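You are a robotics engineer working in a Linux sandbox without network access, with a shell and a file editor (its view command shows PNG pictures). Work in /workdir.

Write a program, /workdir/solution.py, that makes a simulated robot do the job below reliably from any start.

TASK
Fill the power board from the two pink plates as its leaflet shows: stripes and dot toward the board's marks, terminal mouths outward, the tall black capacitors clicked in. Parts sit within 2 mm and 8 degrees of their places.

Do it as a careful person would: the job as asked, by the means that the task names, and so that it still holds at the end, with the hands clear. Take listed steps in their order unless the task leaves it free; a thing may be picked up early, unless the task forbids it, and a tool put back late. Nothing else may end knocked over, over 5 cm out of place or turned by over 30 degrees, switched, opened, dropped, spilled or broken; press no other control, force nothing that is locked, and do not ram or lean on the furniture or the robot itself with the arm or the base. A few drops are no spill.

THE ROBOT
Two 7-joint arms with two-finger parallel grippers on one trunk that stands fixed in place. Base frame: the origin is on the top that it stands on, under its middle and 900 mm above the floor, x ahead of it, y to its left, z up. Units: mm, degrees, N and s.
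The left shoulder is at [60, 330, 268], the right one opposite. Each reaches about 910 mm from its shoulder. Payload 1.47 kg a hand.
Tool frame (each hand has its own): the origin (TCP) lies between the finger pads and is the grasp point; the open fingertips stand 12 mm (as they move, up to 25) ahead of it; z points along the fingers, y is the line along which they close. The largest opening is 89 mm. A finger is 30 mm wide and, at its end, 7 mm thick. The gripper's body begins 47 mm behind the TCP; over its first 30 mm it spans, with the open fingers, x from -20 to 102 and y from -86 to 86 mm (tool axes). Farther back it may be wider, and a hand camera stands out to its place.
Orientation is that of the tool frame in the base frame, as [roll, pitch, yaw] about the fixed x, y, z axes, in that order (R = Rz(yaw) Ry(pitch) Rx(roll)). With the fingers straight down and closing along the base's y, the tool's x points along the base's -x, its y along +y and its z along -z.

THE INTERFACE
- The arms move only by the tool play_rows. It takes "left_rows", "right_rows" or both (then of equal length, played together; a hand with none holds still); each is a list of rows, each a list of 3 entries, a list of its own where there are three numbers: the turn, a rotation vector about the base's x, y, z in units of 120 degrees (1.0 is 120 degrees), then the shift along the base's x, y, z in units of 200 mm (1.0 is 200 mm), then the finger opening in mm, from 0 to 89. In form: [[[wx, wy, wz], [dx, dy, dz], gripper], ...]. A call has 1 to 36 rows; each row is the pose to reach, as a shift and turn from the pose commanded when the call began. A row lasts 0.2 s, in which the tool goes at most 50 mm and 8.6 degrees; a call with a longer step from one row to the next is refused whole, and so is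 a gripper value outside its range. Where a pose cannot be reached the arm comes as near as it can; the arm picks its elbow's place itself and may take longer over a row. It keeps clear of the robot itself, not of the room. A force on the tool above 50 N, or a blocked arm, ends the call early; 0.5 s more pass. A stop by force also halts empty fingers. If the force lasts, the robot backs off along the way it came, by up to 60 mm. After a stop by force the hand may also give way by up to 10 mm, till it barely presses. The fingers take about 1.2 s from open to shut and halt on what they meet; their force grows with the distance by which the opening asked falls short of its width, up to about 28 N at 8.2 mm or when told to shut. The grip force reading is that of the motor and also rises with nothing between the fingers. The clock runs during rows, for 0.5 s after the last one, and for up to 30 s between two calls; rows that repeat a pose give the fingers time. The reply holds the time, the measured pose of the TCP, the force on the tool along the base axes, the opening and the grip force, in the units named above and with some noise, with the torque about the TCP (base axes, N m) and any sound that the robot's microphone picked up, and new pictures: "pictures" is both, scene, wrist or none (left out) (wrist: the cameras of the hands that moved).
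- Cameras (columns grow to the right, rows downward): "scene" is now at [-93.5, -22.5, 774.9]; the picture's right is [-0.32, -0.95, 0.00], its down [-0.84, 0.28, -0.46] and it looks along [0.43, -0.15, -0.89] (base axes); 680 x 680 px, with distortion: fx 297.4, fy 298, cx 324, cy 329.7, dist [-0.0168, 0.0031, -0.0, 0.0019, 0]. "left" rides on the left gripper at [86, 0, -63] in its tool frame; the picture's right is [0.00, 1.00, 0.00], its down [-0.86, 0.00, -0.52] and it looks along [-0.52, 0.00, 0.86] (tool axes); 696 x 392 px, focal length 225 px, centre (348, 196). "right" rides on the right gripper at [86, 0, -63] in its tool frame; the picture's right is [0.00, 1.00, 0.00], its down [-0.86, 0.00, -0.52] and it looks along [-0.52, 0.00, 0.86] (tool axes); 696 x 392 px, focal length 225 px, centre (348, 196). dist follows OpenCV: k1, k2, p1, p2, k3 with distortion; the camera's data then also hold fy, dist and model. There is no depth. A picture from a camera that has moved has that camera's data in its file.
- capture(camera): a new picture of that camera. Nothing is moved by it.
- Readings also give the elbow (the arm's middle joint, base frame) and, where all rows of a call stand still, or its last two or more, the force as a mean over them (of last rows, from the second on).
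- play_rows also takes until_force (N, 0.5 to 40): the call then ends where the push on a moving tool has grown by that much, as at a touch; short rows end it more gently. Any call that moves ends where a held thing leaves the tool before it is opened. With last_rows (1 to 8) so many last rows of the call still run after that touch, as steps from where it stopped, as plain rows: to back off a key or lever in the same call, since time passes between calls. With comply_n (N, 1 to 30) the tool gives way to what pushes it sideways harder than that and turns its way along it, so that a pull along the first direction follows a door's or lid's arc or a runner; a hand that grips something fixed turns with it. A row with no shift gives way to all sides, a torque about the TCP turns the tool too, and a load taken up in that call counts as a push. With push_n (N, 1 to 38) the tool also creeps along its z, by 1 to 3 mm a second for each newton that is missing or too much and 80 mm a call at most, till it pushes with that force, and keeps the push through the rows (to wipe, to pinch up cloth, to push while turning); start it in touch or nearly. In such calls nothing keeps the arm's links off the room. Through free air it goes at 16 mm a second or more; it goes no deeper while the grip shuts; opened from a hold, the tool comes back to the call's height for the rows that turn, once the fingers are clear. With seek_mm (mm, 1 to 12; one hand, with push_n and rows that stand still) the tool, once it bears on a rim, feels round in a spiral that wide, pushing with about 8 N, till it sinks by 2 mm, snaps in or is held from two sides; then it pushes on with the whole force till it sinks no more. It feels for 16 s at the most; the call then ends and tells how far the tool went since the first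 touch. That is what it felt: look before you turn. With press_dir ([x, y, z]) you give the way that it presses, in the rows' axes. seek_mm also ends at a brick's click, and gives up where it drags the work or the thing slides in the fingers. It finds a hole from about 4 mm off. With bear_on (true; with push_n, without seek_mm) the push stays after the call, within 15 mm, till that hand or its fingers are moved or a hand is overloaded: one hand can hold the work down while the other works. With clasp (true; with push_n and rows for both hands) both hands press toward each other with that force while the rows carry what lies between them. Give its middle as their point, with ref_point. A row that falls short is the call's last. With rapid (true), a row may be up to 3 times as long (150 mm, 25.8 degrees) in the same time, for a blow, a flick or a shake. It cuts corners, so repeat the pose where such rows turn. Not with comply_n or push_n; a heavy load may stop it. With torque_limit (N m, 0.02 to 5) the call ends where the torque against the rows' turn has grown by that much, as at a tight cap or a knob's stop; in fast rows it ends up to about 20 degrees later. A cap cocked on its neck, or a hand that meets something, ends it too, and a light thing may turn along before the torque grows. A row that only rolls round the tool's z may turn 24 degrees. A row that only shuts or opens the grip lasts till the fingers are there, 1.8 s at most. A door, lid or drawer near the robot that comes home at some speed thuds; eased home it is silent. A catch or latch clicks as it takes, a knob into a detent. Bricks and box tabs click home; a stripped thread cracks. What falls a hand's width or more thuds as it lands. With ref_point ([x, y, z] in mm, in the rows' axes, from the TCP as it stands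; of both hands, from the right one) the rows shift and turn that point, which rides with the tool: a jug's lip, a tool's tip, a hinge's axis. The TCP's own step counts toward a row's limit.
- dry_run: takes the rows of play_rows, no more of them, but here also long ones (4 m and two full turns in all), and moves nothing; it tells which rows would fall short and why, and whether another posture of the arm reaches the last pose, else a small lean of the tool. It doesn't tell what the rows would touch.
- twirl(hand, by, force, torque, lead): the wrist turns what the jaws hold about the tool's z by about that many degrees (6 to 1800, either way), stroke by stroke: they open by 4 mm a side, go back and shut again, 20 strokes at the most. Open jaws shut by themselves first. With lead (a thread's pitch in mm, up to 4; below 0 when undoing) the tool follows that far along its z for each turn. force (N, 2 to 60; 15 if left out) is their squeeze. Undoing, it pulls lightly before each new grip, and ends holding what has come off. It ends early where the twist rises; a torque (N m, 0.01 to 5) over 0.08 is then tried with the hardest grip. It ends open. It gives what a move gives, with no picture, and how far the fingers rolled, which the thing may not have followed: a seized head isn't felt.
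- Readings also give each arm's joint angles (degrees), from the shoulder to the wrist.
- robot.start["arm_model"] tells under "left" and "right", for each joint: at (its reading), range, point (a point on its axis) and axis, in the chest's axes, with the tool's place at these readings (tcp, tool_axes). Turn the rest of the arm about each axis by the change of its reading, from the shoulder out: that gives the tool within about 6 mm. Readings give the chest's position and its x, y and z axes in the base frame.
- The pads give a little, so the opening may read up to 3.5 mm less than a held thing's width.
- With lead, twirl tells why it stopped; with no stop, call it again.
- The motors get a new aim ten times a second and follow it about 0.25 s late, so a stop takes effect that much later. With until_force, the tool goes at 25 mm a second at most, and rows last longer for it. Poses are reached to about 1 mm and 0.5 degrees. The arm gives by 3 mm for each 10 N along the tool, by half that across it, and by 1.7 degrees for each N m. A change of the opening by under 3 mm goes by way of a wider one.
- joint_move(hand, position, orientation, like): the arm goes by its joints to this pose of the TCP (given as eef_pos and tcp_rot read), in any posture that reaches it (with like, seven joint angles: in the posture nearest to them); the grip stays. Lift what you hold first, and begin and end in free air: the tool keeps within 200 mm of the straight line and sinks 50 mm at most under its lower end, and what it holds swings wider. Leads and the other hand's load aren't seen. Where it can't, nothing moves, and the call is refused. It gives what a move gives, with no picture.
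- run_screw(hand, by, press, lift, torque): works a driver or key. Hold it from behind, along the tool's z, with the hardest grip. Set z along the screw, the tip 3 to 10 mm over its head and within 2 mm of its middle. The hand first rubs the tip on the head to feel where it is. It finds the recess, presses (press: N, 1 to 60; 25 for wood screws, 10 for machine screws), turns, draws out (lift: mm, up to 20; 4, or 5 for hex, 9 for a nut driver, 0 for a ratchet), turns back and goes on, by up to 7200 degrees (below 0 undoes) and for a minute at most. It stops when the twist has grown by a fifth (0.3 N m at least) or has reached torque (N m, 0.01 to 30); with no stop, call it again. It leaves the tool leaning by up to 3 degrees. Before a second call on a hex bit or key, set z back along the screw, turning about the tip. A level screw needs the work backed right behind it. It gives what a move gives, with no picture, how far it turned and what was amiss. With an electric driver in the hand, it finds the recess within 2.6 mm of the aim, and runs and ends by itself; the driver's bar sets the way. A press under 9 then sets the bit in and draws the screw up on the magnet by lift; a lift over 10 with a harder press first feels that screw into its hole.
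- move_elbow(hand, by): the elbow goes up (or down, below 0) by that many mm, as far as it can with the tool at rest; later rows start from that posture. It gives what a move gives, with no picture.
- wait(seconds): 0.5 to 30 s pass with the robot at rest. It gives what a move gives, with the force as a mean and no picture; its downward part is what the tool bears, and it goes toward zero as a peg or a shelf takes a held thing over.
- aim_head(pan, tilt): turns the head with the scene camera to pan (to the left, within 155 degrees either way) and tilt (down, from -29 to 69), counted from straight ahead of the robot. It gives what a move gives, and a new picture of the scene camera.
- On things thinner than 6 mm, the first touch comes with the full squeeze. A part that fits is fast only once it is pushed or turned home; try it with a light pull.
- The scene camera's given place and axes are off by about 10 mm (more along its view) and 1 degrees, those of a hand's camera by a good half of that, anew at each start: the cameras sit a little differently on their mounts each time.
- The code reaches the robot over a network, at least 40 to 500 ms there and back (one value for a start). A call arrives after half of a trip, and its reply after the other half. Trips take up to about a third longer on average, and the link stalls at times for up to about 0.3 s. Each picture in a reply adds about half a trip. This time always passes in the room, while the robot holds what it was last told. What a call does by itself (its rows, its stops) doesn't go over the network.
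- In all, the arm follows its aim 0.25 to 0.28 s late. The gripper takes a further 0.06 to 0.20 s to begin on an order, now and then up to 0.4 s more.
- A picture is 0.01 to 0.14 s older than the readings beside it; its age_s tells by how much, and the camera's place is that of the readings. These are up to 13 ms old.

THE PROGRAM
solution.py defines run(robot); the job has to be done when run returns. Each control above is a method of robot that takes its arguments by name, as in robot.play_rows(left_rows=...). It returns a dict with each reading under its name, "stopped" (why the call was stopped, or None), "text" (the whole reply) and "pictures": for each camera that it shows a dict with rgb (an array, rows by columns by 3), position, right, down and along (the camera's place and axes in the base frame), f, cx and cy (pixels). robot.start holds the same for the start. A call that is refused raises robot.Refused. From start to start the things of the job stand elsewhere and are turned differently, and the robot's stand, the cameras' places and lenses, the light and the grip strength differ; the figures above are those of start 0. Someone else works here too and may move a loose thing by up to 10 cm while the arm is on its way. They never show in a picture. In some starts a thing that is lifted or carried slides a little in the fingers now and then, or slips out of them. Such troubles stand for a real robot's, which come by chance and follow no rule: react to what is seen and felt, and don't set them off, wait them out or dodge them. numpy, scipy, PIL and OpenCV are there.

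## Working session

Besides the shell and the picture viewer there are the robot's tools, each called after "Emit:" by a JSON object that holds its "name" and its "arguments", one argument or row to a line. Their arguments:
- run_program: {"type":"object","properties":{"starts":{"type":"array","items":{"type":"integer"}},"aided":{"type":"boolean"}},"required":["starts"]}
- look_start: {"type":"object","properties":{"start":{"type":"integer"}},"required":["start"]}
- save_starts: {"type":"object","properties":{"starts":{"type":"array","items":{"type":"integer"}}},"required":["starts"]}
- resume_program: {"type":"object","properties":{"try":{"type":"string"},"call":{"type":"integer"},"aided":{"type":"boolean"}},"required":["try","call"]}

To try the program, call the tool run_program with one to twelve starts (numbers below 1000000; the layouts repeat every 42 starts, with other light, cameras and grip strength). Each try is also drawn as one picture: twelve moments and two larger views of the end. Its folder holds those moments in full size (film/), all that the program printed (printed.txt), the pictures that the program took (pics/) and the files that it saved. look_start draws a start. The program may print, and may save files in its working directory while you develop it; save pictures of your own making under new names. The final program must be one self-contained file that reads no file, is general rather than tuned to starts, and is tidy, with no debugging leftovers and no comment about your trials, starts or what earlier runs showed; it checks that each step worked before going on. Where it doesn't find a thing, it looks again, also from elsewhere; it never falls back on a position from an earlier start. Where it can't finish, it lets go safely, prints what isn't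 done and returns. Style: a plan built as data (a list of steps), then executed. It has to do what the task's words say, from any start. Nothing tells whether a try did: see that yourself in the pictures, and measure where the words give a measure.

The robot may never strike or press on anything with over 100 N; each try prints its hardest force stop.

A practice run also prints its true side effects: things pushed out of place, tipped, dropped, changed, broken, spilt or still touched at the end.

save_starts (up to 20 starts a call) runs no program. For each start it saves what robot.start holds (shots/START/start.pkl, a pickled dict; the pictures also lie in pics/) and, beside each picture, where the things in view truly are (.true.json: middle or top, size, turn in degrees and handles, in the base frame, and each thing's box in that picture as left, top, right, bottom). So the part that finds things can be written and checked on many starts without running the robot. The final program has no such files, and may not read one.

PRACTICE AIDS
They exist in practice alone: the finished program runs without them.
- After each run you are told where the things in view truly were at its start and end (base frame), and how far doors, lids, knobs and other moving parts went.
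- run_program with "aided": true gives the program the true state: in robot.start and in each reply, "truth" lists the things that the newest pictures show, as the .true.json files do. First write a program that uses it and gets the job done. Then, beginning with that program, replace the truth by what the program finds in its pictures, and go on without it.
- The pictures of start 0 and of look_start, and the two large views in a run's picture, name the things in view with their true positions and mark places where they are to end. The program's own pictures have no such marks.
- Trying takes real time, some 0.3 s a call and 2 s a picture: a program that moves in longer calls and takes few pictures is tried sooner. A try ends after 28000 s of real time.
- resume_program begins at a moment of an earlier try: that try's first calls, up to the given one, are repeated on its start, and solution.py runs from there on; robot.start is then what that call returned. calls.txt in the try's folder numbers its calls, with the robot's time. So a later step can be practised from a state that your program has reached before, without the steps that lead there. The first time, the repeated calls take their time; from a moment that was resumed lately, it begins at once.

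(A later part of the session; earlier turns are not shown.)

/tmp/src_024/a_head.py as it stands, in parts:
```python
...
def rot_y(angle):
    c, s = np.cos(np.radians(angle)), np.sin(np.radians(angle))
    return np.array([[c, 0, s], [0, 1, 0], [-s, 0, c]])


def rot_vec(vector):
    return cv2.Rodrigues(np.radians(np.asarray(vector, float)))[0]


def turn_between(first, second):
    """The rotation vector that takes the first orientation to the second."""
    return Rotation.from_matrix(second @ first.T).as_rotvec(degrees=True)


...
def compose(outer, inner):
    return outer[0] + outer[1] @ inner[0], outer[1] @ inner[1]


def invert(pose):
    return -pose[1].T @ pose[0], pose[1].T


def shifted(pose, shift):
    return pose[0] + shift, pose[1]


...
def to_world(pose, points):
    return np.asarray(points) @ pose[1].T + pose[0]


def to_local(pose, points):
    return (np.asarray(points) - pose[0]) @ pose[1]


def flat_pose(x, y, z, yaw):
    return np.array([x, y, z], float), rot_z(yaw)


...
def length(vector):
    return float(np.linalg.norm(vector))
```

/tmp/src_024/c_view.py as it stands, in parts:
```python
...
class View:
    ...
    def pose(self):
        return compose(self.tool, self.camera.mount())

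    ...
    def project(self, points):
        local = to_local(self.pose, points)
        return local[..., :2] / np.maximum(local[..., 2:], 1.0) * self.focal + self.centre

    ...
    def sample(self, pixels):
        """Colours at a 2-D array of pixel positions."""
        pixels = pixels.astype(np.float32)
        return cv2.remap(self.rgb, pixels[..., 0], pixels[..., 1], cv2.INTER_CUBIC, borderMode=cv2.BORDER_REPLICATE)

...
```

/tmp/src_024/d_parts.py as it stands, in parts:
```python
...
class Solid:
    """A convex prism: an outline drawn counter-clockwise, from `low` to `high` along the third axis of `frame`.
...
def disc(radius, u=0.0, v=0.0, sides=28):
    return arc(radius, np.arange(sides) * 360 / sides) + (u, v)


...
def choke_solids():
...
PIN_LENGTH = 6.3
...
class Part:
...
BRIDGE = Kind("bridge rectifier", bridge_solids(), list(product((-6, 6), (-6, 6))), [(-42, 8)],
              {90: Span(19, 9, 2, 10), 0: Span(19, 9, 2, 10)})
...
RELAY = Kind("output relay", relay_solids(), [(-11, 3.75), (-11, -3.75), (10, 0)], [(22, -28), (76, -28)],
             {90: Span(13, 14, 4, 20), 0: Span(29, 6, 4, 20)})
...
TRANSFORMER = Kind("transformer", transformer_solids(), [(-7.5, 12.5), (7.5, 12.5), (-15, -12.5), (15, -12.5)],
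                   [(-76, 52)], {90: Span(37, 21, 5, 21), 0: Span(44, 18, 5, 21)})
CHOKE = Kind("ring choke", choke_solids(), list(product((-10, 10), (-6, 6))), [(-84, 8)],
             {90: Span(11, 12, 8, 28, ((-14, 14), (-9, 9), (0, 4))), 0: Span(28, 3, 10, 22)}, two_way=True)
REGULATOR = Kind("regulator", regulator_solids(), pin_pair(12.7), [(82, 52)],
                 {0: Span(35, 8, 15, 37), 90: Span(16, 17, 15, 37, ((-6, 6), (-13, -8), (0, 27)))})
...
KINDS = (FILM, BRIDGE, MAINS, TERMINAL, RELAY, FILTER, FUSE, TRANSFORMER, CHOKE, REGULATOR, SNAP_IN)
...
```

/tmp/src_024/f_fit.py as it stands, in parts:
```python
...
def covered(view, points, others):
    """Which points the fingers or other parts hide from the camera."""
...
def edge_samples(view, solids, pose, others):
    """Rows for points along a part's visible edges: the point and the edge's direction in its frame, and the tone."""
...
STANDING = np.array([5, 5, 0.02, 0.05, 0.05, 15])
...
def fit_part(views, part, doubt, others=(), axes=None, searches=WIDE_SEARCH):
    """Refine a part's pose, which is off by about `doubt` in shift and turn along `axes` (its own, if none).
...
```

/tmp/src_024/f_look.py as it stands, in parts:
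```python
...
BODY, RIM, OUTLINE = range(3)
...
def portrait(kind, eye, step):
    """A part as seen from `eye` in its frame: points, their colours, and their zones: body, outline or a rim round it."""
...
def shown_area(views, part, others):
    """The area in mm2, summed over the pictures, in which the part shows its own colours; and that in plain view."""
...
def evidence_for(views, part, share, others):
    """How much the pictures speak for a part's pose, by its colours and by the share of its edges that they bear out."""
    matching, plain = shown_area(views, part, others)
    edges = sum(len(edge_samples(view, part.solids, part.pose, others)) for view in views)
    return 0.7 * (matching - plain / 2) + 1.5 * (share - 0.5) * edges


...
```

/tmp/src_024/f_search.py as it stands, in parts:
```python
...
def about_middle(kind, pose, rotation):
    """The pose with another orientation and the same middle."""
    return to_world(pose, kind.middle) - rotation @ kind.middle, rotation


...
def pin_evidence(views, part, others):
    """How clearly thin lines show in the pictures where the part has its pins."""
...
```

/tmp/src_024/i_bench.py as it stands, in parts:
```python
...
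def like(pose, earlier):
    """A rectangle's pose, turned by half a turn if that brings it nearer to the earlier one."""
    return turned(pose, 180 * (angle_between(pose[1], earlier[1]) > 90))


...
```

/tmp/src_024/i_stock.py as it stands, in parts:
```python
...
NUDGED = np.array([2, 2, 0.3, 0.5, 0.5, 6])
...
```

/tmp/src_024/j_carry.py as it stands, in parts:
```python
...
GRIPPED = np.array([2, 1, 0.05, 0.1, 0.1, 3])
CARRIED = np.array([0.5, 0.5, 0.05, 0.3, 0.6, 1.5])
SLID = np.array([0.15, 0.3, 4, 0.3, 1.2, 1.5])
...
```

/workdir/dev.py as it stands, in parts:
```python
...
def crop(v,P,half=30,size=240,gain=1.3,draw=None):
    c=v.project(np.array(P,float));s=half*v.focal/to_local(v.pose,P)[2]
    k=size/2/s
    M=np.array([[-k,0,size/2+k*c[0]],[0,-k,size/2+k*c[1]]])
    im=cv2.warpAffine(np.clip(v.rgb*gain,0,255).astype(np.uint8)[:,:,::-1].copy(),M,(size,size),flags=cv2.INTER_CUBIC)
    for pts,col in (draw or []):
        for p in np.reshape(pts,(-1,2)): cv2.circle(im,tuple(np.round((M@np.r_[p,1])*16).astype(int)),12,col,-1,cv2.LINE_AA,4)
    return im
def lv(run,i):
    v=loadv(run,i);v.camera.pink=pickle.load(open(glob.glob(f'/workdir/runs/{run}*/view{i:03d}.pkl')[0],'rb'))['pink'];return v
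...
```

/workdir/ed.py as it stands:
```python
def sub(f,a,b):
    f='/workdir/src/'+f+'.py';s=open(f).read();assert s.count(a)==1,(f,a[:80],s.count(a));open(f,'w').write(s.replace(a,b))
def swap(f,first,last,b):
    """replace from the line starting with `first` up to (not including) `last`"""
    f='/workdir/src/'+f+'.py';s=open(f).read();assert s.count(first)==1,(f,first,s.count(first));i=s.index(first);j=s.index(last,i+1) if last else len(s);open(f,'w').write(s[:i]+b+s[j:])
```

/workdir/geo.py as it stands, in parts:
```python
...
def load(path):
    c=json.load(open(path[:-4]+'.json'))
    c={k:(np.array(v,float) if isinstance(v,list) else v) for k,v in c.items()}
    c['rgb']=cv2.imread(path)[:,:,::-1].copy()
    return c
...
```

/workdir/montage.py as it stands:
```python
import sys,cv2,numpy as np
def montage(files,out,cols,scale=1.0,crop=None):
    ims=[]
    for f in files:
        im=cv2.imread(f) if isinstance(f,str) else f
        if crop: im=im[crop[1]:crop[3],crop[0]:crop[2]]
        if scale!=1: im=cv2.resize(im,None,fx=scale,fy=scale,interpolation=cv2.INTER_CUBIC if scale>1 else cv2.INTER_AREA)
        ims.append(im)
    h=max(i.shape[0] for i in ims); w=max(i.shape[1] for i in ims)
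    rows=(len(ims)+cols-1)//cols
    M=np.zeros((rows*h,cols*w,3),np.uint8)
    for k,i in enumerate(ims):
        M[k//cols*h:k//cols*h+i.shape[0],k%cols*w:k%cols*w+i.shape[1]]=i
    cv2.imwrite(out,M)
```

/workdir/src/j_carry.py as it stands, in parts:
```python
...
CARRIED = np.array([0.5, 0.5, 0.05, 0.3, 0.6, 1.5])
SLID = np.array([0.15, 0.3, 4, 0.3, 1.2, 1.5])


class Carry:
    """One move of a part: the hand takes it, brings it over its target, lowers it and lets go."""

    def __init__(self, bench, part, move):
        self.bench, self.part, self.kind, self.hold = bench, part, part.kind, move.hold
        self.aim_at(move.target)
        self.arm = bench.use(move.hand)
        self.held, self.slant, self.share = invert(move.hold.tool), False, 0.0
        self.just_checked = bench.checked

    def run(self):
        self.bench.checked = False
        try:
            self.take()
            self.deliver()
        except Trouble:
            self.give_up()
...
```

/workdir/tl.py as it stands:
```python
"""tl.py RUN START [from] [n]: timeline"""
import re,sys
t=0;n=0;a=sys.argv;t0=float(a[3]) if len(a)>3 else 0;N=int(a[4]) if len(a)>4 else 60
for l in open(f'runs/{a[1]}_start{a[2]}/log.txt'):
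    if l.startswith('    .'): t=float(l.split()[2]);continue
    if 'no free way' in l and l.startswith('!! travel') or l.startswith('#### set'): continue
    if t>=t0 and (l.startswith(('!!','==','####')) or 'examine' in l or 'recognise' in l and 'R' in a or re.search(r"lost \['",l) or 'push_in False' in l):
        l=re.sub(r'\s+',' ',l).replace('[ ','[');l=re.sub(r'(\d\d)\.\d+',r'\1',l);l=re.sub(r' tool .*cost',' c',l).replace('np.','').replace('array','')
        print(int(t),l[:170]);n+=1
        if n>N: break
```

```bash
cd /workdir && export OMP_NUM_THREADS=1 OPENBLAS_NUM_THREADS=1; cat > cases.py <<'E'
from dev import *
NAME={k.name:k for k in KINDS}
def cases(tags,runs='025',kinds=None):
    for f in sorted(glob.glob(f'/workdir/runs/{runs}*/cases.pkl')):
        run=f.split('/')[-2];V={}
        for c in pickle.load(open(f,'rb')):
            if c['tag'] in tags and (kinds is None or NAME[c['kind']] in kinds):
                V={i:V.get(i) or lv(run,i) for i in c['views']}
                yield run,c,list(V.values()),Part(NAME[c['kind']],c['pose']),[Part(NAME[n],p) for n,p in c['others']]
def on_pins(c):
    return c['kind'] in c['pins'] and (NAME[c['kind']] is not RELAY or to_local(c['board'],c['pose'][0])[0]<50)
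E
cat > t_pins.py <<'E'
from cases import *
import sys
R=[]
for run,c,views,p,others in cases(sys.argv[1:],kinds=(CHOKE,TRANSFORMER,BRIDGE,RELAY)):
    if p.pose[0][2]<16: continue
    place=min(p.kind.places,key=lambda pl:length(to_world(c['board'],[*pl,0])-p.pose[0]))
    seat=like(compose(c['board'],flat_pose(*place,0,0)),p.pose)
    def ev(starts):
        F=[fit_part(views,Part(p.kind,s),NUDGED,others,np.eye(3)) for s in starts];pose,sh=max(F,key=lambda f:f[1]);q=Part(p.kind,pose)
        return sh,evidence_for(views,q,sh,others)/len(views),pin_evidence(views,q,others),np.divide(*shown_area(views,q,others)),length((pose[0]-seat[0])[:2])
    sh=[(0,0),(2,0),(-2,0),(0,2),(0,-2)]
    a=ev([seat]);b=ev([shifted(seat,np.r_[s,PIN_LENGTH-0.3]) for s in sh])
    R.append((c['tag'],p.kind.name[:6],on_pins(c),run[-3:],c['views'][0],a,b))
for k in sorted({r[:3] for r in R}):
    print(k)
    for j,n in enumerate(('share','evid','pin','col')): print('   d',n,np.round(sorted(r[6][j]-r[5][j] for r in R if r[:3]==k),2 if j!=1 else 0))
E
python t_pins.py there left
```

```text
('left', 'bridge', False)
   d share [-0.15 -0.06 -0.05  0.    0.1   0.17]
   d evid [-30. -17. -16.  -9.  -4.  17.]
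   d pin [0. 0. 0. 0. 0. 0.]
   d col [-0.08 -0.04 -0.04 -0.04 -0.03 -0.03]
('left', 'bridge', True)
   d share [0.14 0.17 0.21 0.23 0.26 0.26]
   d evid [ 23.  36.  68.  81.  97. 117.]
   d pin [0. 0. 0. 0. 0. 0.]
   d col [-0.01  0.02  0.17  0.17  0.22  0.29]
('left', 'output', False)
   d share [-0.17 -0.05 -0.04 -0.01 -0.    0.02  0.03  0.04  0.05  0.06  0.12  0.14]
   d evid [-38. -27. -21. -18.  -7.  -5.  -5.  -4.  -3.  -3.  12.  17.]
   d pin [0. 0. 0. 0. 0. 0. 0. 0. 0. 0. 0. 0.]
   d col [-0.07 -0.05 -0.05 -0.04 -0.04 -0.04 -0.04 -0.03 -0.03 -0.03 -0.02 -0.02]
('left', 'output', np.True_)
   d share [0.14 0.15 0.3  0.33 0.36 0.38]
   d evid [ 33.  51.  83.  91. 134. 163.]
   d pin [0.   0.   0.   0.   0.   0.14]
   d col [0.01 0.01 0.11 0.13 0.17 0.23]
('left', 'ring c', False)
   d share [0.09 0.12 0.12 0.12 0.16 0.17]
   d evid [-28. -13.  -6.  -3.   2.  10.]
   d pin [0. 0. 0. 0. 0. 0.]
   d col [-0.13 -0.07 -0.07 -0.06 -0.04 -0.02]
('left', 'ring c', True)
   d share [0.06 0.07 0.1  0.13 0.15 0.42]
   d evid [  8.  17.  49.  52.  53. 138.]
   d pin [0. 0. 0. 0. 0. 0.]
   d col [0.01 0.01 0.01 0.1  0.11 0.36]
('left', 'transf', False)
   d share [-0.28 -0.19 -0.17 -0.08 -0.01  0.12]
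   d evid [-227. -158. -147.  -78.  -60.    8.]
   d pin [0. 0. 0. 0. 0. 0.]
   d col [-0.06 -0.05 -0.05 -0.05 -0.05 -0.03]
('left', 'transf', True)
   d share [-0.1   0.28  0.3   0.34  0.36  0.39]
   d evid [-95. 182. 212. 359. 404. 420.]
   d pin [0. 0. 0. 0. 0. 0.]
   d col [-0.04  0.01  0.04  0.15  0.16  0.17]
('there', 'bridge', False)
   d share [-0.19 -0.15 -0.14 -0.13 -0.07 -0.07 -0.06 -0.04 -0.01  0.01]
   d evid [-49. -48. -44. -36. -29. -28. -28. -26. -13. -10.]
   d pin [0. 0. 0. 0. 0. 0. 0. 0. 0. 0.]
   d col [-0.1  -0.1  -0.09 -0.09 -0.07 -0.06 -0.05 -0.04 -0.04 -0.03]
('there', 'bridge', True)
   d share [-0.04  0.07  0.07  0.11  0.12  0.19  0.2   0.2   0.23  0.24  0.26  0.27]
   d evid [-18.  18.  30.  39.  47.  47.  57.  61.  73. 101. 112. 124.]
   d pin [0.   0.   0.   0.   0.   0.   0.   0.   0.   0.   0.   0.01]
   d col [-0.11  0.02  0.04  0.05  0.09  0.1   0.13  0.16  0.2   0.26  0.28  0.32]
('there', 'output', False)
   d share [-0.33 -0.31 -0.31 -0.28 -0.28 -0.28 -0.28 -0.27 -0.24 -0.24 -0.23 -0.23 -0.23 -0.22 -0.22 -0.21 -0.21 -0.21 -0.19 -0.19 -0.18 -0.17 -0.17 -0.16 -0.1  -0.09 -0.06 -0.04
 -0.03 -0.    0.01  0.08]
   d evid [-80. -77. -75. -72. -63. -62. -62. -62. -61. -58. -58. -58. -58. -56. -52. -51. -50. -47. -42. -39. -39. -39. -36. -35. -33. -29. -18. -17. -13. -12.  -4.  14.]
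   d pin [0.   0.   0.   0.   0.   0.   0.   0.   0.   0.   0.   0.   0.   0.   0.   0.   0.   0.   0.   0.   0.   0.   0.   0.   0.   0.   0.   0.   0.   0.   0.03 0.11]
   d col [-0.12 -0.08 -0.07 -0.06 -0.06 -0.06 -0.06 -0.06 -0.05 -0.05 -0.05 -0.05 -0.05 -0.05 -0.05 -0.05 -0.04 -0.04 -0.04 -0.04 -0.04 -0.04 -0.04 -0.04 -0.03 -0.03 -0.03 -0.03
 -0.02 -0.02 -0.02 -0.02]
('there', 'output', np.True_)
   d share [0.06 0.11 0.11 0.18 0.23 0.24 0.26 0.26 0.35 0.37 0.4  0.44]
   d evid [ -7.  49.  50.  73.  74. 107. 107. 107. 134. 135. 139. 167.]
   d pin [0.   0.   0.   0.   0.   0.   0.   0.   0.   0.   0.   0.17]
   d col [-0.06  0.03  0.03  0.04  0.05  0.07  0.11  0.14  0.16  0.21  0.22  0.23]
('there', 'ring c', False)
   d share [-0.29 -0.24 -0.22 -0.16 -0.12 -0.04 -0.01  0.    0.01]
   d evid [-47. -35. -34. -33. -26. -26. -23. -21. -19.]
   d pin [0. 0. 0. 0. 0. 0. 0. 0. 0.]
   d col [-0.11 -0.09 -0.08 -0.08 -0.08 -0.08 -0.06 -0.05 -0.05]
('there', 'ring c', True)
   d share [-0.07 -0.02  0.09  0.1   0.16  0.16  0.17  0.22  0.25  0.3   0.36  0.39]
   d evid [  2.   6.  20.  23.  24.  29.  43.  67.  79. 119. 152. 166.]
   d pin [-0.31  0.    0.    0.    0.    0.    0.    0.    0.    0.    0.    0.  ]
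   d col [0.   0.01 0.02 0.03 0.04 0.05 0.08 0.11 0.21 0.31 0.4  0.4 ]
('there', 'transf', False)
   d share [-0.17 -0.16 -0.16 -0.13 -0.11 -0.09 -0.08 -0.04  0.  ]
   d evid [-106.  -91.  -85.  -76.  -68.  -65.  -54.  -49.  -14.]
   d pin [0. 0. 0. 0. 0. 0. 0. 0. 0.]
   d col [-0.04 -0.04 -0.04 -0.03 -0.02 -0.02 -0.02 -0.01 -0.  ]
('there', 'transf', True)
   d share [-0.14 -0.09  0.14  0.15  0.16  0.17  0.17  0.24  0.27  0.31  0.34  0.35]
   d evid [-89. -48.  70.  71.  74.  88. 104. 149. 192. 225. 229. 298.]
   d pin [0. 0. 0. 0. 0. 0. 0. 0. 0. 0. 0. 0.]
   d col [-0.03 -0.01  0.    0.01  0.02  0.02  0.02  0.05  0.11  0.12  0.12  0.13]
```

```bash
cd /workdir && export OMP_NUM_THREADS=1 OPENBLAS_NUM_THREADS=1; cat > t_ch.py <<'E'
from cases import *
ims=[]
for run,c,views,p,others in cases(('held','close'),kinds=(CHOKE,)):
    if run[-3:] not in('315','320') : continue
    for v in views:
        pose=compose(v.tool,c['held']) if c['tag']=='held' else shifted(p.pose,Z*6)
        if c['tag']=='close': continue
        if c['views'][0]>130: continue
        S=edge_samples(v,p.solids,pose,others)
        ims.append(crop(v,to_world(pose,p.kind.middle),26,300,1.4,[(v.project(to_world(pose,S[:,:3])),(0,0,255))]))
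    
for run,c,views,p,others in cases(('above','left','close'),kinds=(CHOKE,)):
    if run[-3:]=='320' and (c['tag']=='close' or c['views'][0]<130):
        ims+=[crop(v,p.middle,26,300,1.4) for v in views]
print(len(ims));ims+=[ims[0]*0]*5
cv2.imwrite('v/a.png',np.vstack([np.hstack(ims[k:k+4]+[ims[12 if k==8 else -1]]) for k in (0,4,8)]))
E
python t_ch.py
```

```text
13
```

View /workdir/v/a.png

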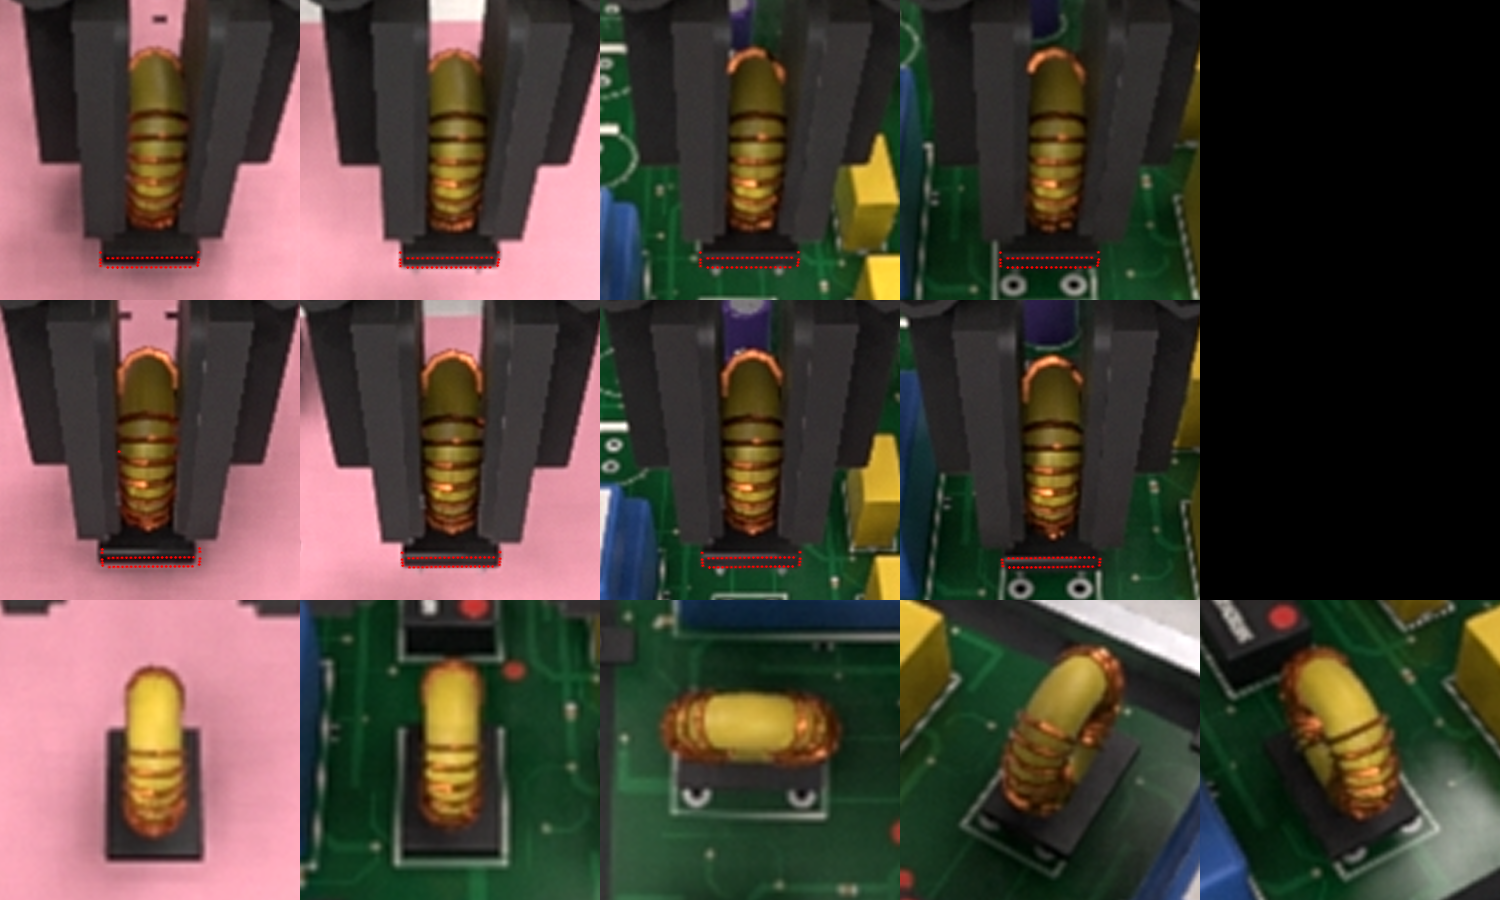

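```bash
cd /workdir && export OMP_NUM_THREADS=1 OPENBLAS_NUM_THREADS=1
cat > t_ch2.py <<'E'
from cases import *
ims=[]
A=np.radians(np.arange(-170,171,1.0))[None,:];B=np.radians(np.arange(-100,101,3.0))[:,None]
rad=9.5+4.9*np.cos(B);P=np.stack(np.broadcast_arrays(rad*np.sin(A),4.9*np.sin(B),16+rad*np.cos(A)),-1);N=np.stack(np.broadcast_arrays(np.cos(B)*np.sin(A),np.sin(B),np.cos(B)*np.cos(A)),-1)
for run,c,views,p,others in cases(('above','held'),kinds=(CHOKE,)):
    if c['tag']=='held' and not c['gripped'] or c['pose'][0][2]>15: continue
    v=views[0];pose=fit_part([v],p,STANDING,others)[0] if c['tag']=='above' else compose(v.tool,c['held'])
    im=v.sample(v.project(to_world(pose,P)))*(np.sum((to_local(pose,v.pose[0])-P)*N,-1)>0)[...,None]
    ims.append(cv2.resize(np.clip(im*1.5,0,255).astype(np.uint8)[:,:,::-1],(1364,80)))
ims=ims[:8]+[np.zeros((24,1364,3),np.uint8)];I=np.vstack(ims)
for a in range(-160,161,20): cv2.putText(I,str(a),((a+170)*4-8,len(I)-4),0,0.4,(255,255,255));cv2.line(I,((a+170)*4+2,len(I)-24),((a+170)*4+2,len(I)-16),(255,255,255))
cv2.imwrite('v/a.png',I)
E
python t_ch2.py; grep -B14 "regulator has turned" runs/025_start304/log.txt | sed -E 's/q \[[^]]*\] //; s/ +/ /g' | cut -c1-150
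```

```text
 . l 584.2 [399.8 34.8 49.4] F [0.6 0.3 0.2] g 34.6 28.0 
 VIEW 107 
 fit_part regulator share 0.83 moved [-0.42 -0.28 -0.01 0.01 -0.01 -0. ] (0.0s)
 measure_held [ 0.31 0.21 0.03 -0.08 -0.1 -0.02] (0.0s)
 . l 585.7 [399.6 34.8 60.1] F [-0.3 -0.1 -0.1] g 34.6 28.0 
 . l 586.6 [399.6 34.4 73.1] F [-0.1 0.7 -1.6] g 34.6 28.0 
 VIEW 108 
 fit_part regulator share 0.88 moved [ 0.01 0.14 0. -0.03 0.01 -0. ] (0.0s)
 measure_held [ 0.15 0.19 0.05 -0.09 -0.07 -0.02] (0.0s)
 . l 588.6 [369.1 2. 83.5] F [ 0.4 0.8 -0.5] g 34.6 28.0 
 . l 590.8 [ 339.2 -296.6 103.6] F [-0.7 0.4 0. ] g 34.6 28.0 
 VIEW 109 
 fit_part regulator share 0.35 moved [-0.02 1.36 0.01 -0.72 -0.15 0.01] (0.0s)
 fit_part regulator share 0.37 moved [-0.08 0.08 1.13 -0.55 -0.34 0.02] (0.0s)
!! measure_held Trouble the regulator has turned in the fingers
 . l 591.9 [ 339.2 -297.1 103.8] F [-0.9 0.2 -0.7] g 34.6 28.1 
 . l 594.9 [369.5 1.6 84.1] F [ 0.4 0.4 -0.5] g 34.6 27.8 
 . l 596.0 [400.1 34.5 72.9] F [ 0. 0.5 -0.7] g 34.6 27.2 
 VIEW 110 
 fit_part regulator share 0.30 moved [-0.04 1.28 0.01 -0.36 -0.32 0.03] (0.0s)
 fit_part regulator share 0.29 moved [-0.18 0.02 1.53 1.31 -0.26 0.01] (0.0s)
!! measure_held Trouble the regulator has turned in the fingers
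```

View /workdir/v/a.png

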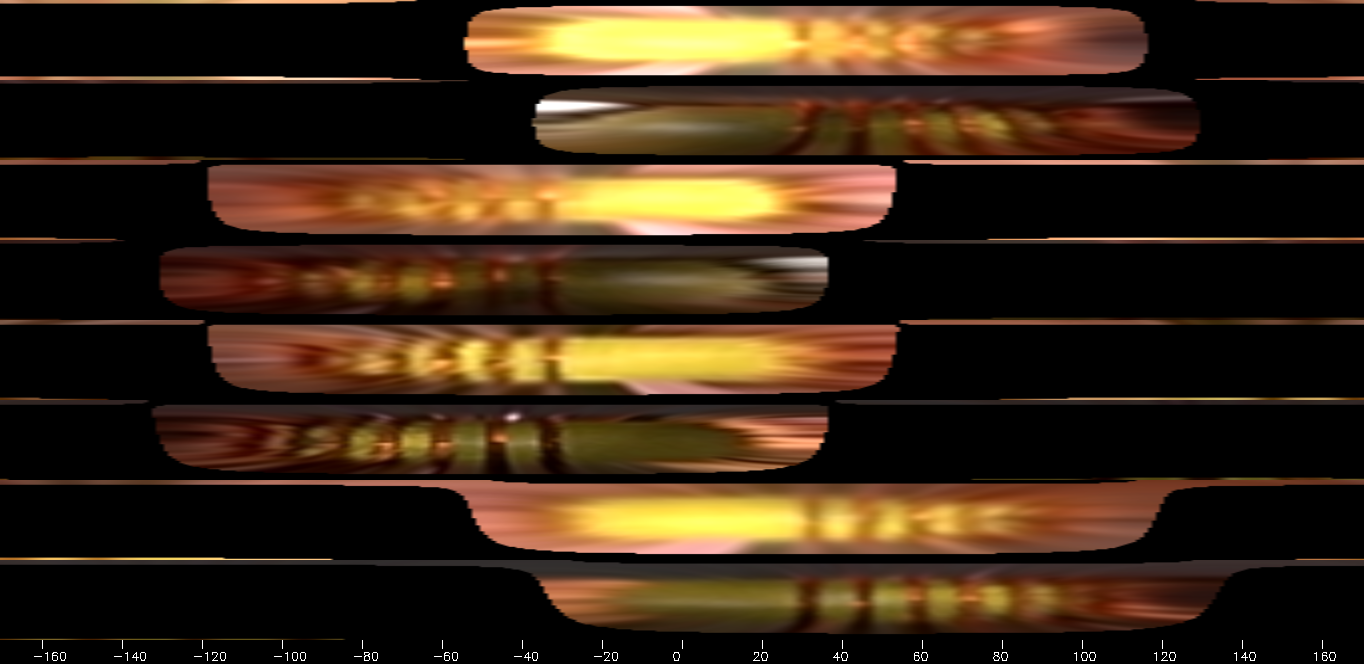

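```bash
cd /workdir && export OMP_NUM_THREADS=1 OPENBLAS_NUM_THREADS=1; cat > t_ch3.py <<'E'
from cases import *
def wires(angles,r,h):
    out=[]
    for angle in angles:
        frame=rot_y(angle);along,across=16*frame[2,0],16*frame[2,2]
        out.append(Solid(disc(r,0,across+9.5,10),along-h,along+h,"copper",frame=frame@np.array([Y,Z,X]).T))
    return out
base=choke_solids()
C=list(cases(('held',),kinds=(CHOKE,)))
def axes_of(v):
    closing=v.tool[1][:,1];a=np.cross(closing,Z)/length(np.cross(closing,Z));return np.c_[a,closing,np.cross(a,closing)]
firm=np.r_[np.ones(5),0.1]
for name,extra in (('base',[]),('2',wires((32,-32),5.3,0.5)),('4',wires((32,-32,45.5,-45.5),5.3,0.5)),('4b',wires((32,-32,45.5,-45.5),5.5,0.5)),('6',wires((32,-32,45.5,-45.5,59,-59),5.5,0.5)),('8',wires((32,-32,45.5,-45.5,59,-59,72.5,-72.5),5.5,0.5))):
    CHOKE.solids=base+extra;S=[];E=[];G=[]
    for run,c,(v,),p,others in C:
        ax=axes_of(v)
        if c['gripped']:
            pose,sh=fit_part([v],Part(CHOKE,compose(v.tool,c['held'])),GRIPPED*firm,others,ax);held=compose(invert(v.tool),pose);G.append([sh,(pose[0]-compose(v.tool,c['held'])[0])@ax[:,0]]);continue
        true=compose(v.tool,held);S.append(fit_part([v],Part(CHOKE,true),CARRIED*firm,others,ax)[1])
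        E.append([length(fit_part([v],Part(CHOKE,shifted(true,Z*dz)),SLID*firm,others,ax)[0][0]-true[0]) for dz in (0,1.5,3,-2)])
    print(name,'grip',np.mean(G,0),np.std(G,0)[1].round(2),'share',np.percentile(S,[0,20,50]),'err max',np.max(E,0),'med',np.median(E,0))
ims=[]
for run,c,(v,),p,others in cases(('held',),'025_start304',kinds=(REGULATOR,)):
    if c['views'][0] in (108,109,110):
        pose=compose(v.tool,c['held']);S=edge_samples(v,p.solids,pose,others)
        ims.append(crop(v,to_world(pose,p.kind.middle),32,400,1.4,[(v.project(to_world(pose,S[::2,:3])),(0,0,255))]))
        if c['views'][0]>108:
            for dz,t in product((0,-2,-4),(0,-5,5)):
                ax=axes_of(v);s=shifted(about_middle(p.kind,pose,rot_vec(ax[:,1]*t)@pose[1]),Z*dz);q,sh=fit_part([v],Part(p.kind,s),SLID*firm,others,ax);print(dz,t,round(sh,2),(q[0]-pose[0])@ax,turn_between(pose[1],q[1])@ax)
cv2.imwrite('v/a.png',np.hstack(ims))
E
python t_ch3.py
```

```text
base grip [0.85 0.06] 0.51 share [0.55 0.72 0.91] err max [1.5  2.83 4.23 2.77] med [0.42 0.92 2.07 2.09]
2 grip [0.77 0.05] 0.49 share [0.52 0.69 0.8 ] err max [1.67 2.14 3.46 2.6 ] med [0.36 0.62 0.95 1.06]
4 grip [0.75 0.02] 0.44 share [0.55 0.69 0.76] err max [2.04 2.03 3.74 2.55] med [0.47 0.53 1.27 1.01]
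4b grip [ 0.74 -0.02] 0.5 share [0.52 0.68 0.77] err max [1.95 2.5  4.11 2.5 ] med [0.33 0.37 1.55 1.3 ]
6 grip [0.75 0.03] 0.42 share [0.59 0.71 0.76] err max [1.94 2.41 3.96 2.51] med [0.35 0.53 1.51 1.16]
8 grip [0.74 0.09] 0.3 share [0.58 0.72 0.76] err max [2.07 2.29 3.7  2.42] med [0.37 0.34 1.53 1.17]
0 0 0.37 [0.08 0.08 1.13] [-0.34  0.55  0.02]
0 -5 0.35 [1.67 0.15 0.66] [-0.44 -6.43  0.04]
0 5 0.37 [-1.57  0.06 -0.14] [ 0.03  6.58 -0.01]
-2 0 0.65 [-0.02  0.01 -5.34] [-0.13  3.84  0.03]
-2 -5 0.57 [ 1.67  0.02 -4.41] [-0.11  0.01  0.01]
-2 5 0.62 [-1.68 -0.01 -5.08] [-0.15  8.3   0.02]
-4 0 0.68 [-0.06  0.02 -5.54] [-0.11  1.18  0.01]
-4 -5 0.69 [ 1.61  0.01 -5.45] [-0.11 -1.04  0.02]
-4 5 0.71 [-1.68  0.02 -5.15] [-0.13  5.63  0.  ]
0 0 0.29 [0.02 0.18 1.53] [-0.25 -1.31  0.01]
0 -5 0.37 [1.7  0.16 0.56] [-0.3  -6.87  0.02]
0 5 0.31 [-1.56  0.3   2.28] [-0.3   0.55  0.01]
-2 0 0.73 [-0.09 -0.   -5.49] [-0.    4.37 -0.  ]
-2 -5 0.79 [ 1.58 -0.01 -5.6 ] [-0.01 -0.14 -0.02]
-2 5 0.78 [-1.62  0.02 -5.08] [0.06 8.51 0.  ]
-4 0 0.84 [-0.02  0.06 -5.33] [ 0.11  1.35 -0.03]
-4 -5 0.79 [ 1.58 -0.02 -5.61] [-0.02 -0.15 -0.01]
-4 5 0.74 [-1.57  0.04 -5.03] [ 0.08  5.61 -0.02]
```

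View /workdir/v/a.png

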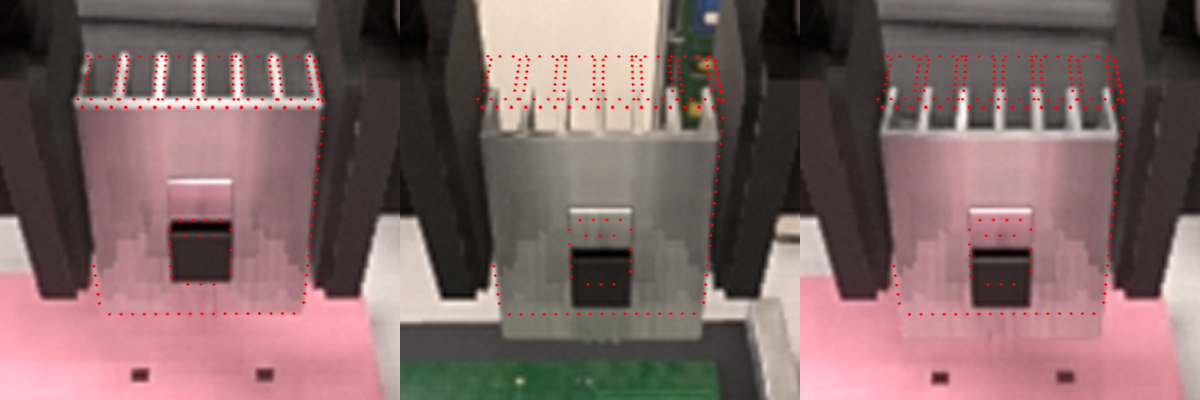

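```bash
cd /workdir && export OMP_NUM_THREADS=1 OPENBLAS_NUM_THREADS=1; cat > t_sl.py <<'E'
from cases import *
import sys
DZ=np.arange(-4,9.1,0.25)
def costs(v0,v,kind,held,mode):
    p0=compose(v0.tool,held);pts,_,zones=portrait(kind,to_local(p0,v0.pose[0]),0.8);pts=pts[zones==BODY];pts=pts[~covered(v0,to_world(p0,pts),[])]
    ref=np.log(v0.sample(v0.project(to_world(p0,pts))[None]).clip(0)+20)
    now=np.log(v.sample(v.project(to_world(compose(v.tool,held),pts)-DZ[:,None,None]*Z)).clip(0)+20)
    d=now-ref
    if mode=='sad':
        d-=np.median(d,axis=1,keepdims=True);return np.minimum(np.abs(d),0.4).mean(axis=(1,2))
    from scipy.spatial import cKDTree
    px=v0.project(to_world(p0,pts));T=cKDTree(px);j=T.query(px+(0,2.0))[1]
    if mode=='grad': return np.minimum(np.abs(d-d[:,j]),0.3).mean(axis=(1,2))
    a,b=ref-ref[:,j],now-now[:,j];a,b=np.tanh(a/0.15),np.tanh(b/0.15)
    return 1-(a*b).sum(axis=(1,2))/np.sqrt((a*a).sum()*(b*b).sum(axis=(1,2)))
if __name__=='__main__':
  R=[]
  for run,c,(v,),p,others in cases(('held',)):
    if not c['gripped']:
        R.append((run[-3:],c['views'][0],p.kind.name[:9],[costs(v0,v,p.kind,c['held'],m) for m in ('sad','grad','ncc')]))
    v0=v
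  print(len(R))
  for r in R:
    b=[DZ[x.argmin()] for x in r[3]]
    if max(map(abs,b))>0.8: print(*r[:3],*['%5.2f (%.2f %.3f)'%(d,x.min()/x[16],x.min()) for d,x in zip(b,r[3])])
E
python t_sl.py | tail -50
```

```text
387
297 25 film capa  6.75 (0.97 0.201) -0.25 (0.99 0.031) -0.25 (0.92 0.424)
297 37 bridge re -1.50 (0.98 0.221)  0.00 (1.00 0.066) -0.25 (0.92 0.449)
297 55 output te -2.00 (0.95 0.175)  0.00 (1.00 0.072) -0.25 (0.93 0.678)
297 67 output re  9.00 (0.92 0.321)  0.00 (1.00 0.061)  0.50 (0.91 0.797)
297 85 filter ca  1.50 (0.90 0.152)  0.00 (1.00 0.056)  0.00 (1.00 0.261)
297 91 fuse hold  1.00 (0.95 0.135)  0.00 (1.00 0.082)  0.00 (1.00 0.469)
304 25 film capa  9.00 (0.83 0.267)  0.00 (1.00 0.045) -1.50 (0.84 0.765)
304 55 output te  8.50 (0.91 0.332)  2.00 (0.83 0.084)  1.25 (0.79 0.808)
304 67 output re  9.00 (0.98 0.325) -0.25 (0.99 0.063) -0.75 (0.89 0.813)
304 79 filter ca -1.00 (0.98 0.217)  0.00 (1.00 0.073)  0.50 (0.96 0.534)
304 85 filter ca  1.75 (0.86 0.142)  0.00 (1.00 0.052)  0.00 (1.00 0.282)
304 91 fuse hold  1.75 (0.95 0.163)  0.00 (1.00 0.080)  0.00 (1.00 0.493)
304 109 regulator  5.00 (0.61 0.097)  5.00 (0.65 0.060)  5.00 (0.54 0.462)
304 134 snap-in c -2.50 (0.97 0.214)  0.00 (1.00 0.048)  0.00 (1.00 0.365)
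304 142 snap-in c  1.00 (0.98 0.230)  0.00 (1.00 0.057) -0.50 (0.89 0.526)
311 25 film capa  9.00 (0.91 0.300) -0.25 (0.98 0.056) -1.50 (0.79 0.703)
311 55 output te  0.00 (1.00 0.266) -0.25 (1.00 0.084) -1.00 (0.80 0.861)
311 67 output re  9.00 (0.92 0.327) -0.50 (0.95 0.059) -0.50 (0.91 0.755)
311 118 filter ca  2.50 (0.94 0.200)  0.00 (1.00 0.066) -0.50 (0.91 0.511)
311 136 fuse hold  1.75 (0.95 0.166)  0.00 (1.00 0.077)  0.00 (1.00 0.431)
311 142 transform  1.00 (0.95 0.110)  0.50 (0.87 0.057)  0.50 (0.80 0.584)
311 160 snap-in c -1.50 (0.99 0.173)  0.00 (1.00 0.065)  0.25 (0.94 0.483)
311 166 snap-in c  7.75 (0.92 0.245) -0.25 (1.00 0.059) -0.50 (0.84 0.647)
315 25 film capa  9.00 (0.85 0.290)  0.00 (1.00 0.060) -1.75 (0.74 0.737)
315 67 output re  9.00 (0.90 0.319)  0.00 (1.00 0.065) -1.50 (0.95 0.804)
315 73 filter ca  3.00 (0.97 0.245)  0.00 (1.00 0.080) -0.50 (0.90 0.723)
315 79 filter ca  6.25 (0.92 0.220)  0.00 (1.00 0.073) -0.25 (0.99 0.561)
315 121 snap-in c  1.00 (0.99 0.228)  0.00 (1.00 0.060) -0.25 (0.93 0.564)
317 25 film capa  9.00 (0.81 0.282)  0.00 (1.00 0.056) -3.00 (0.93 0.833)
317 31 film capa  4.50 (0.95 0.156)  0.00 (1.00 0.029)  0.00 (1.00 0.295)
317 37 bridge re -3.75 (0.96 0.268)  0.00 (1.00 0.089) -0.50 (0.74 0.407)
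317 55 output te  0.50 (0.82 0.288)  0.00 (1.00 0.076)  8.25 (0.83 0.844)
317 67 output re  8.75 (0.89 0.317) -0.25 (0.97 0.057) -0.25 (0.99 0.710)
317 73 filter ca  1.00 (0.99 0.203)  0.00 (1.00 0.073) -0.50 (0.90 0.709)
317 79 filter ca  4.50 (0.91 0.195)  0.00 (1.00 0.070) -0.50 (0.89 0.585)
317 85 filter ca  2.75 (0.95 0.129)  0.00 (1.00 0.052)  0.00 (1.00 0.230)
317 103 ring chok  2.00 (0.66 0.165)  1.75 (0.68 0.132)  1.75 (0.35 0.433)
317 121 snap-in c  1.00 (0.98 0.212)  0.00 (1.00 0.056) -0.25 (0.91 0.551)
320 37 film capa  9.00 (0.83 0.296) -0.25 (0.95 0.056) -1.50 (0.71 0.640)
320 43 bridge re -3.25 (0.94 0.261)  0.00 (1.00 0.078) -0.75 (0.87 0.542)
320 61 output te  9.00 (0.99 0.209)  0.50 (0.99 0.067)  0.50 (0.95 0.525)
320 73 output re  9.00 (0.98 0.320) -0.25 (0.96 0.063) -1.50 (0.79 0.801)
320 85 filter ca  9.00 (0.87 0.265)  0.00 (1.00 0.085) -0.25 (0.95 0.658)
320 97 fuse hold  1.00 (0.99 0.168)  0.00 (1.00 0.085) -0.25 (0.97 0.554)
320 127 snap-in c  8.75 (0.92 0.290)  0.00 (1.00 0.066)  0.00 (1.00 0.682)
320 169 output re -2.25 (0.99 0.204)  0.50 (0.94 0.076)  0.25 (0.92 0.575)
```

```bash
cd /workdir && export OMP_NUM_THREADS=1 OPENBLAS_NUM_THREADS=1; python - <<'E'
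from ed import *
sub('j_carry','''SLID = np.array([0.15, 0.3, 4, 0.3, 1.2, 1.5])

''','''SLID = np.array([0.15, 0.3, 4, 0.3, 1.2, 1.5])


def slide_between(earlier, later, kind, held):
    """How far a held part has slid down between two pictures, by the pattern of light on it."""
    def pattern(view, drops):
        pixels = view.project(to_world(compose(view.tool, held), points) - drops[:, None, None] * Z)
        upper, lower = (np.log(view.sample(pixels + (0, side)).clip(0) + 20) for side in (-1, 1))
        return lower - upper

    pose, slides = compose(earlier.tool, held), np.arange(-4, 9, 0.25)
    points, _, zones = portrait(kind, to_local(pose, earlier.pose[0]), 0.8)
    points = points[(zones == BODY) & ~covered(earlier, to_world(pose, points), ())]
    if len(points) < 50:
        return 0.0
    change = np.abs(pattern(later, slides) - pattern(earlier, np.zeros(1)))
    return slides[np.argmin(np.minimum(change, 0.3).mean(axis=(1, 2)) + 0.001 * abs(slides))]

''')
E
cat > t_sl2.py <<'E'
from cases import *
R=[]
for run,c,(v,),p,others in cases(('held',)):
    if not c['gripped']:
        # also a made-up slide: pretend the tool was higher in the later picture's model
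        R.append((run[-3:],c['views'][0],p.kind.name[:9],slide_between(v0,v,p.kind,c['held'])))
    v0=v
print(len(R),Counter(r[3] for r in R));print([r for r in R if abs(r[3])>0.6])
E
python t_sl2.py; grep -A14 "VIEW 102" runs/025_start317/log.txt | sed -E 's/q \[[^]]*\] //; s/ +/ /g' | cut -c1-120
```

```text
387 Counter({np.float64(0.0): 358, np.float64(-0.25): 12, np.float64(0.25): 9, np.float64(-0.5): 3, np.float64(1.75): 2, np.float64(5.0): 1, np.float64(0.5): 1, np.float64(-1.0): 1})
[('304', 55, 'output te', np.float64(1.75)), ('304', 109, 'regulator', np.float64(5.0)), ('317', 103, 'ring chok', np.float64(1.75)), ('320', 31, 'film capa', np.float64(-1.0))]
 VIEW 102 
 fit_part ring choke share 1.00 moved [ 0.01 0. -0. 0. 0.14 0. ] (0.0s)
 measure_held [ 1.17 0.14 0.27 0. -0.45 -0.21] (0.0s)
 . l 684.0 [ 305.5 -132.9 102.8] F [-0.5 -0.2 0.4] g 10.4 27.8 
 . l 685.2 [ 321.7 -132.9 100.2] F [-0.1 0. 0.2] g 10.4 27.2 
 VIEW 103 
 fit_part ring choke share 0.92 moved [ 0.63 -0.01 -0. -0. 0.07 -0. ] (0.0s)
 measure_held [ 1.83 0.14 0.27 -0. -0.52 -0.21] (0.0s)
 follow_board True [ 290.96 -213.6 19.05 -104.76] (0.0s)
 . l 688.3 [ 320.1 -133.4 62.9] F [-0.4 -0.6 0.8] g 10.4 27.9 
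 VIEW 104 
 fit_part ring choke share 0.60 moved [ 0.28 -0.01 -0. 0. 0.06 0. ] (0.0s)
 fit_part ring choke share 0.72 moved [-0.01 -0.01 -0.63 -0. -0.01 -0. ] (0.0s)
 measure_held [ 1.81 0.14 0.9 -0. -0.51 -0.21] (0.0s)
 fit_part assembly share 0.75 moved [-0.15 -0.23 0.78 0.01 0. -0.32] (0.2s)
```

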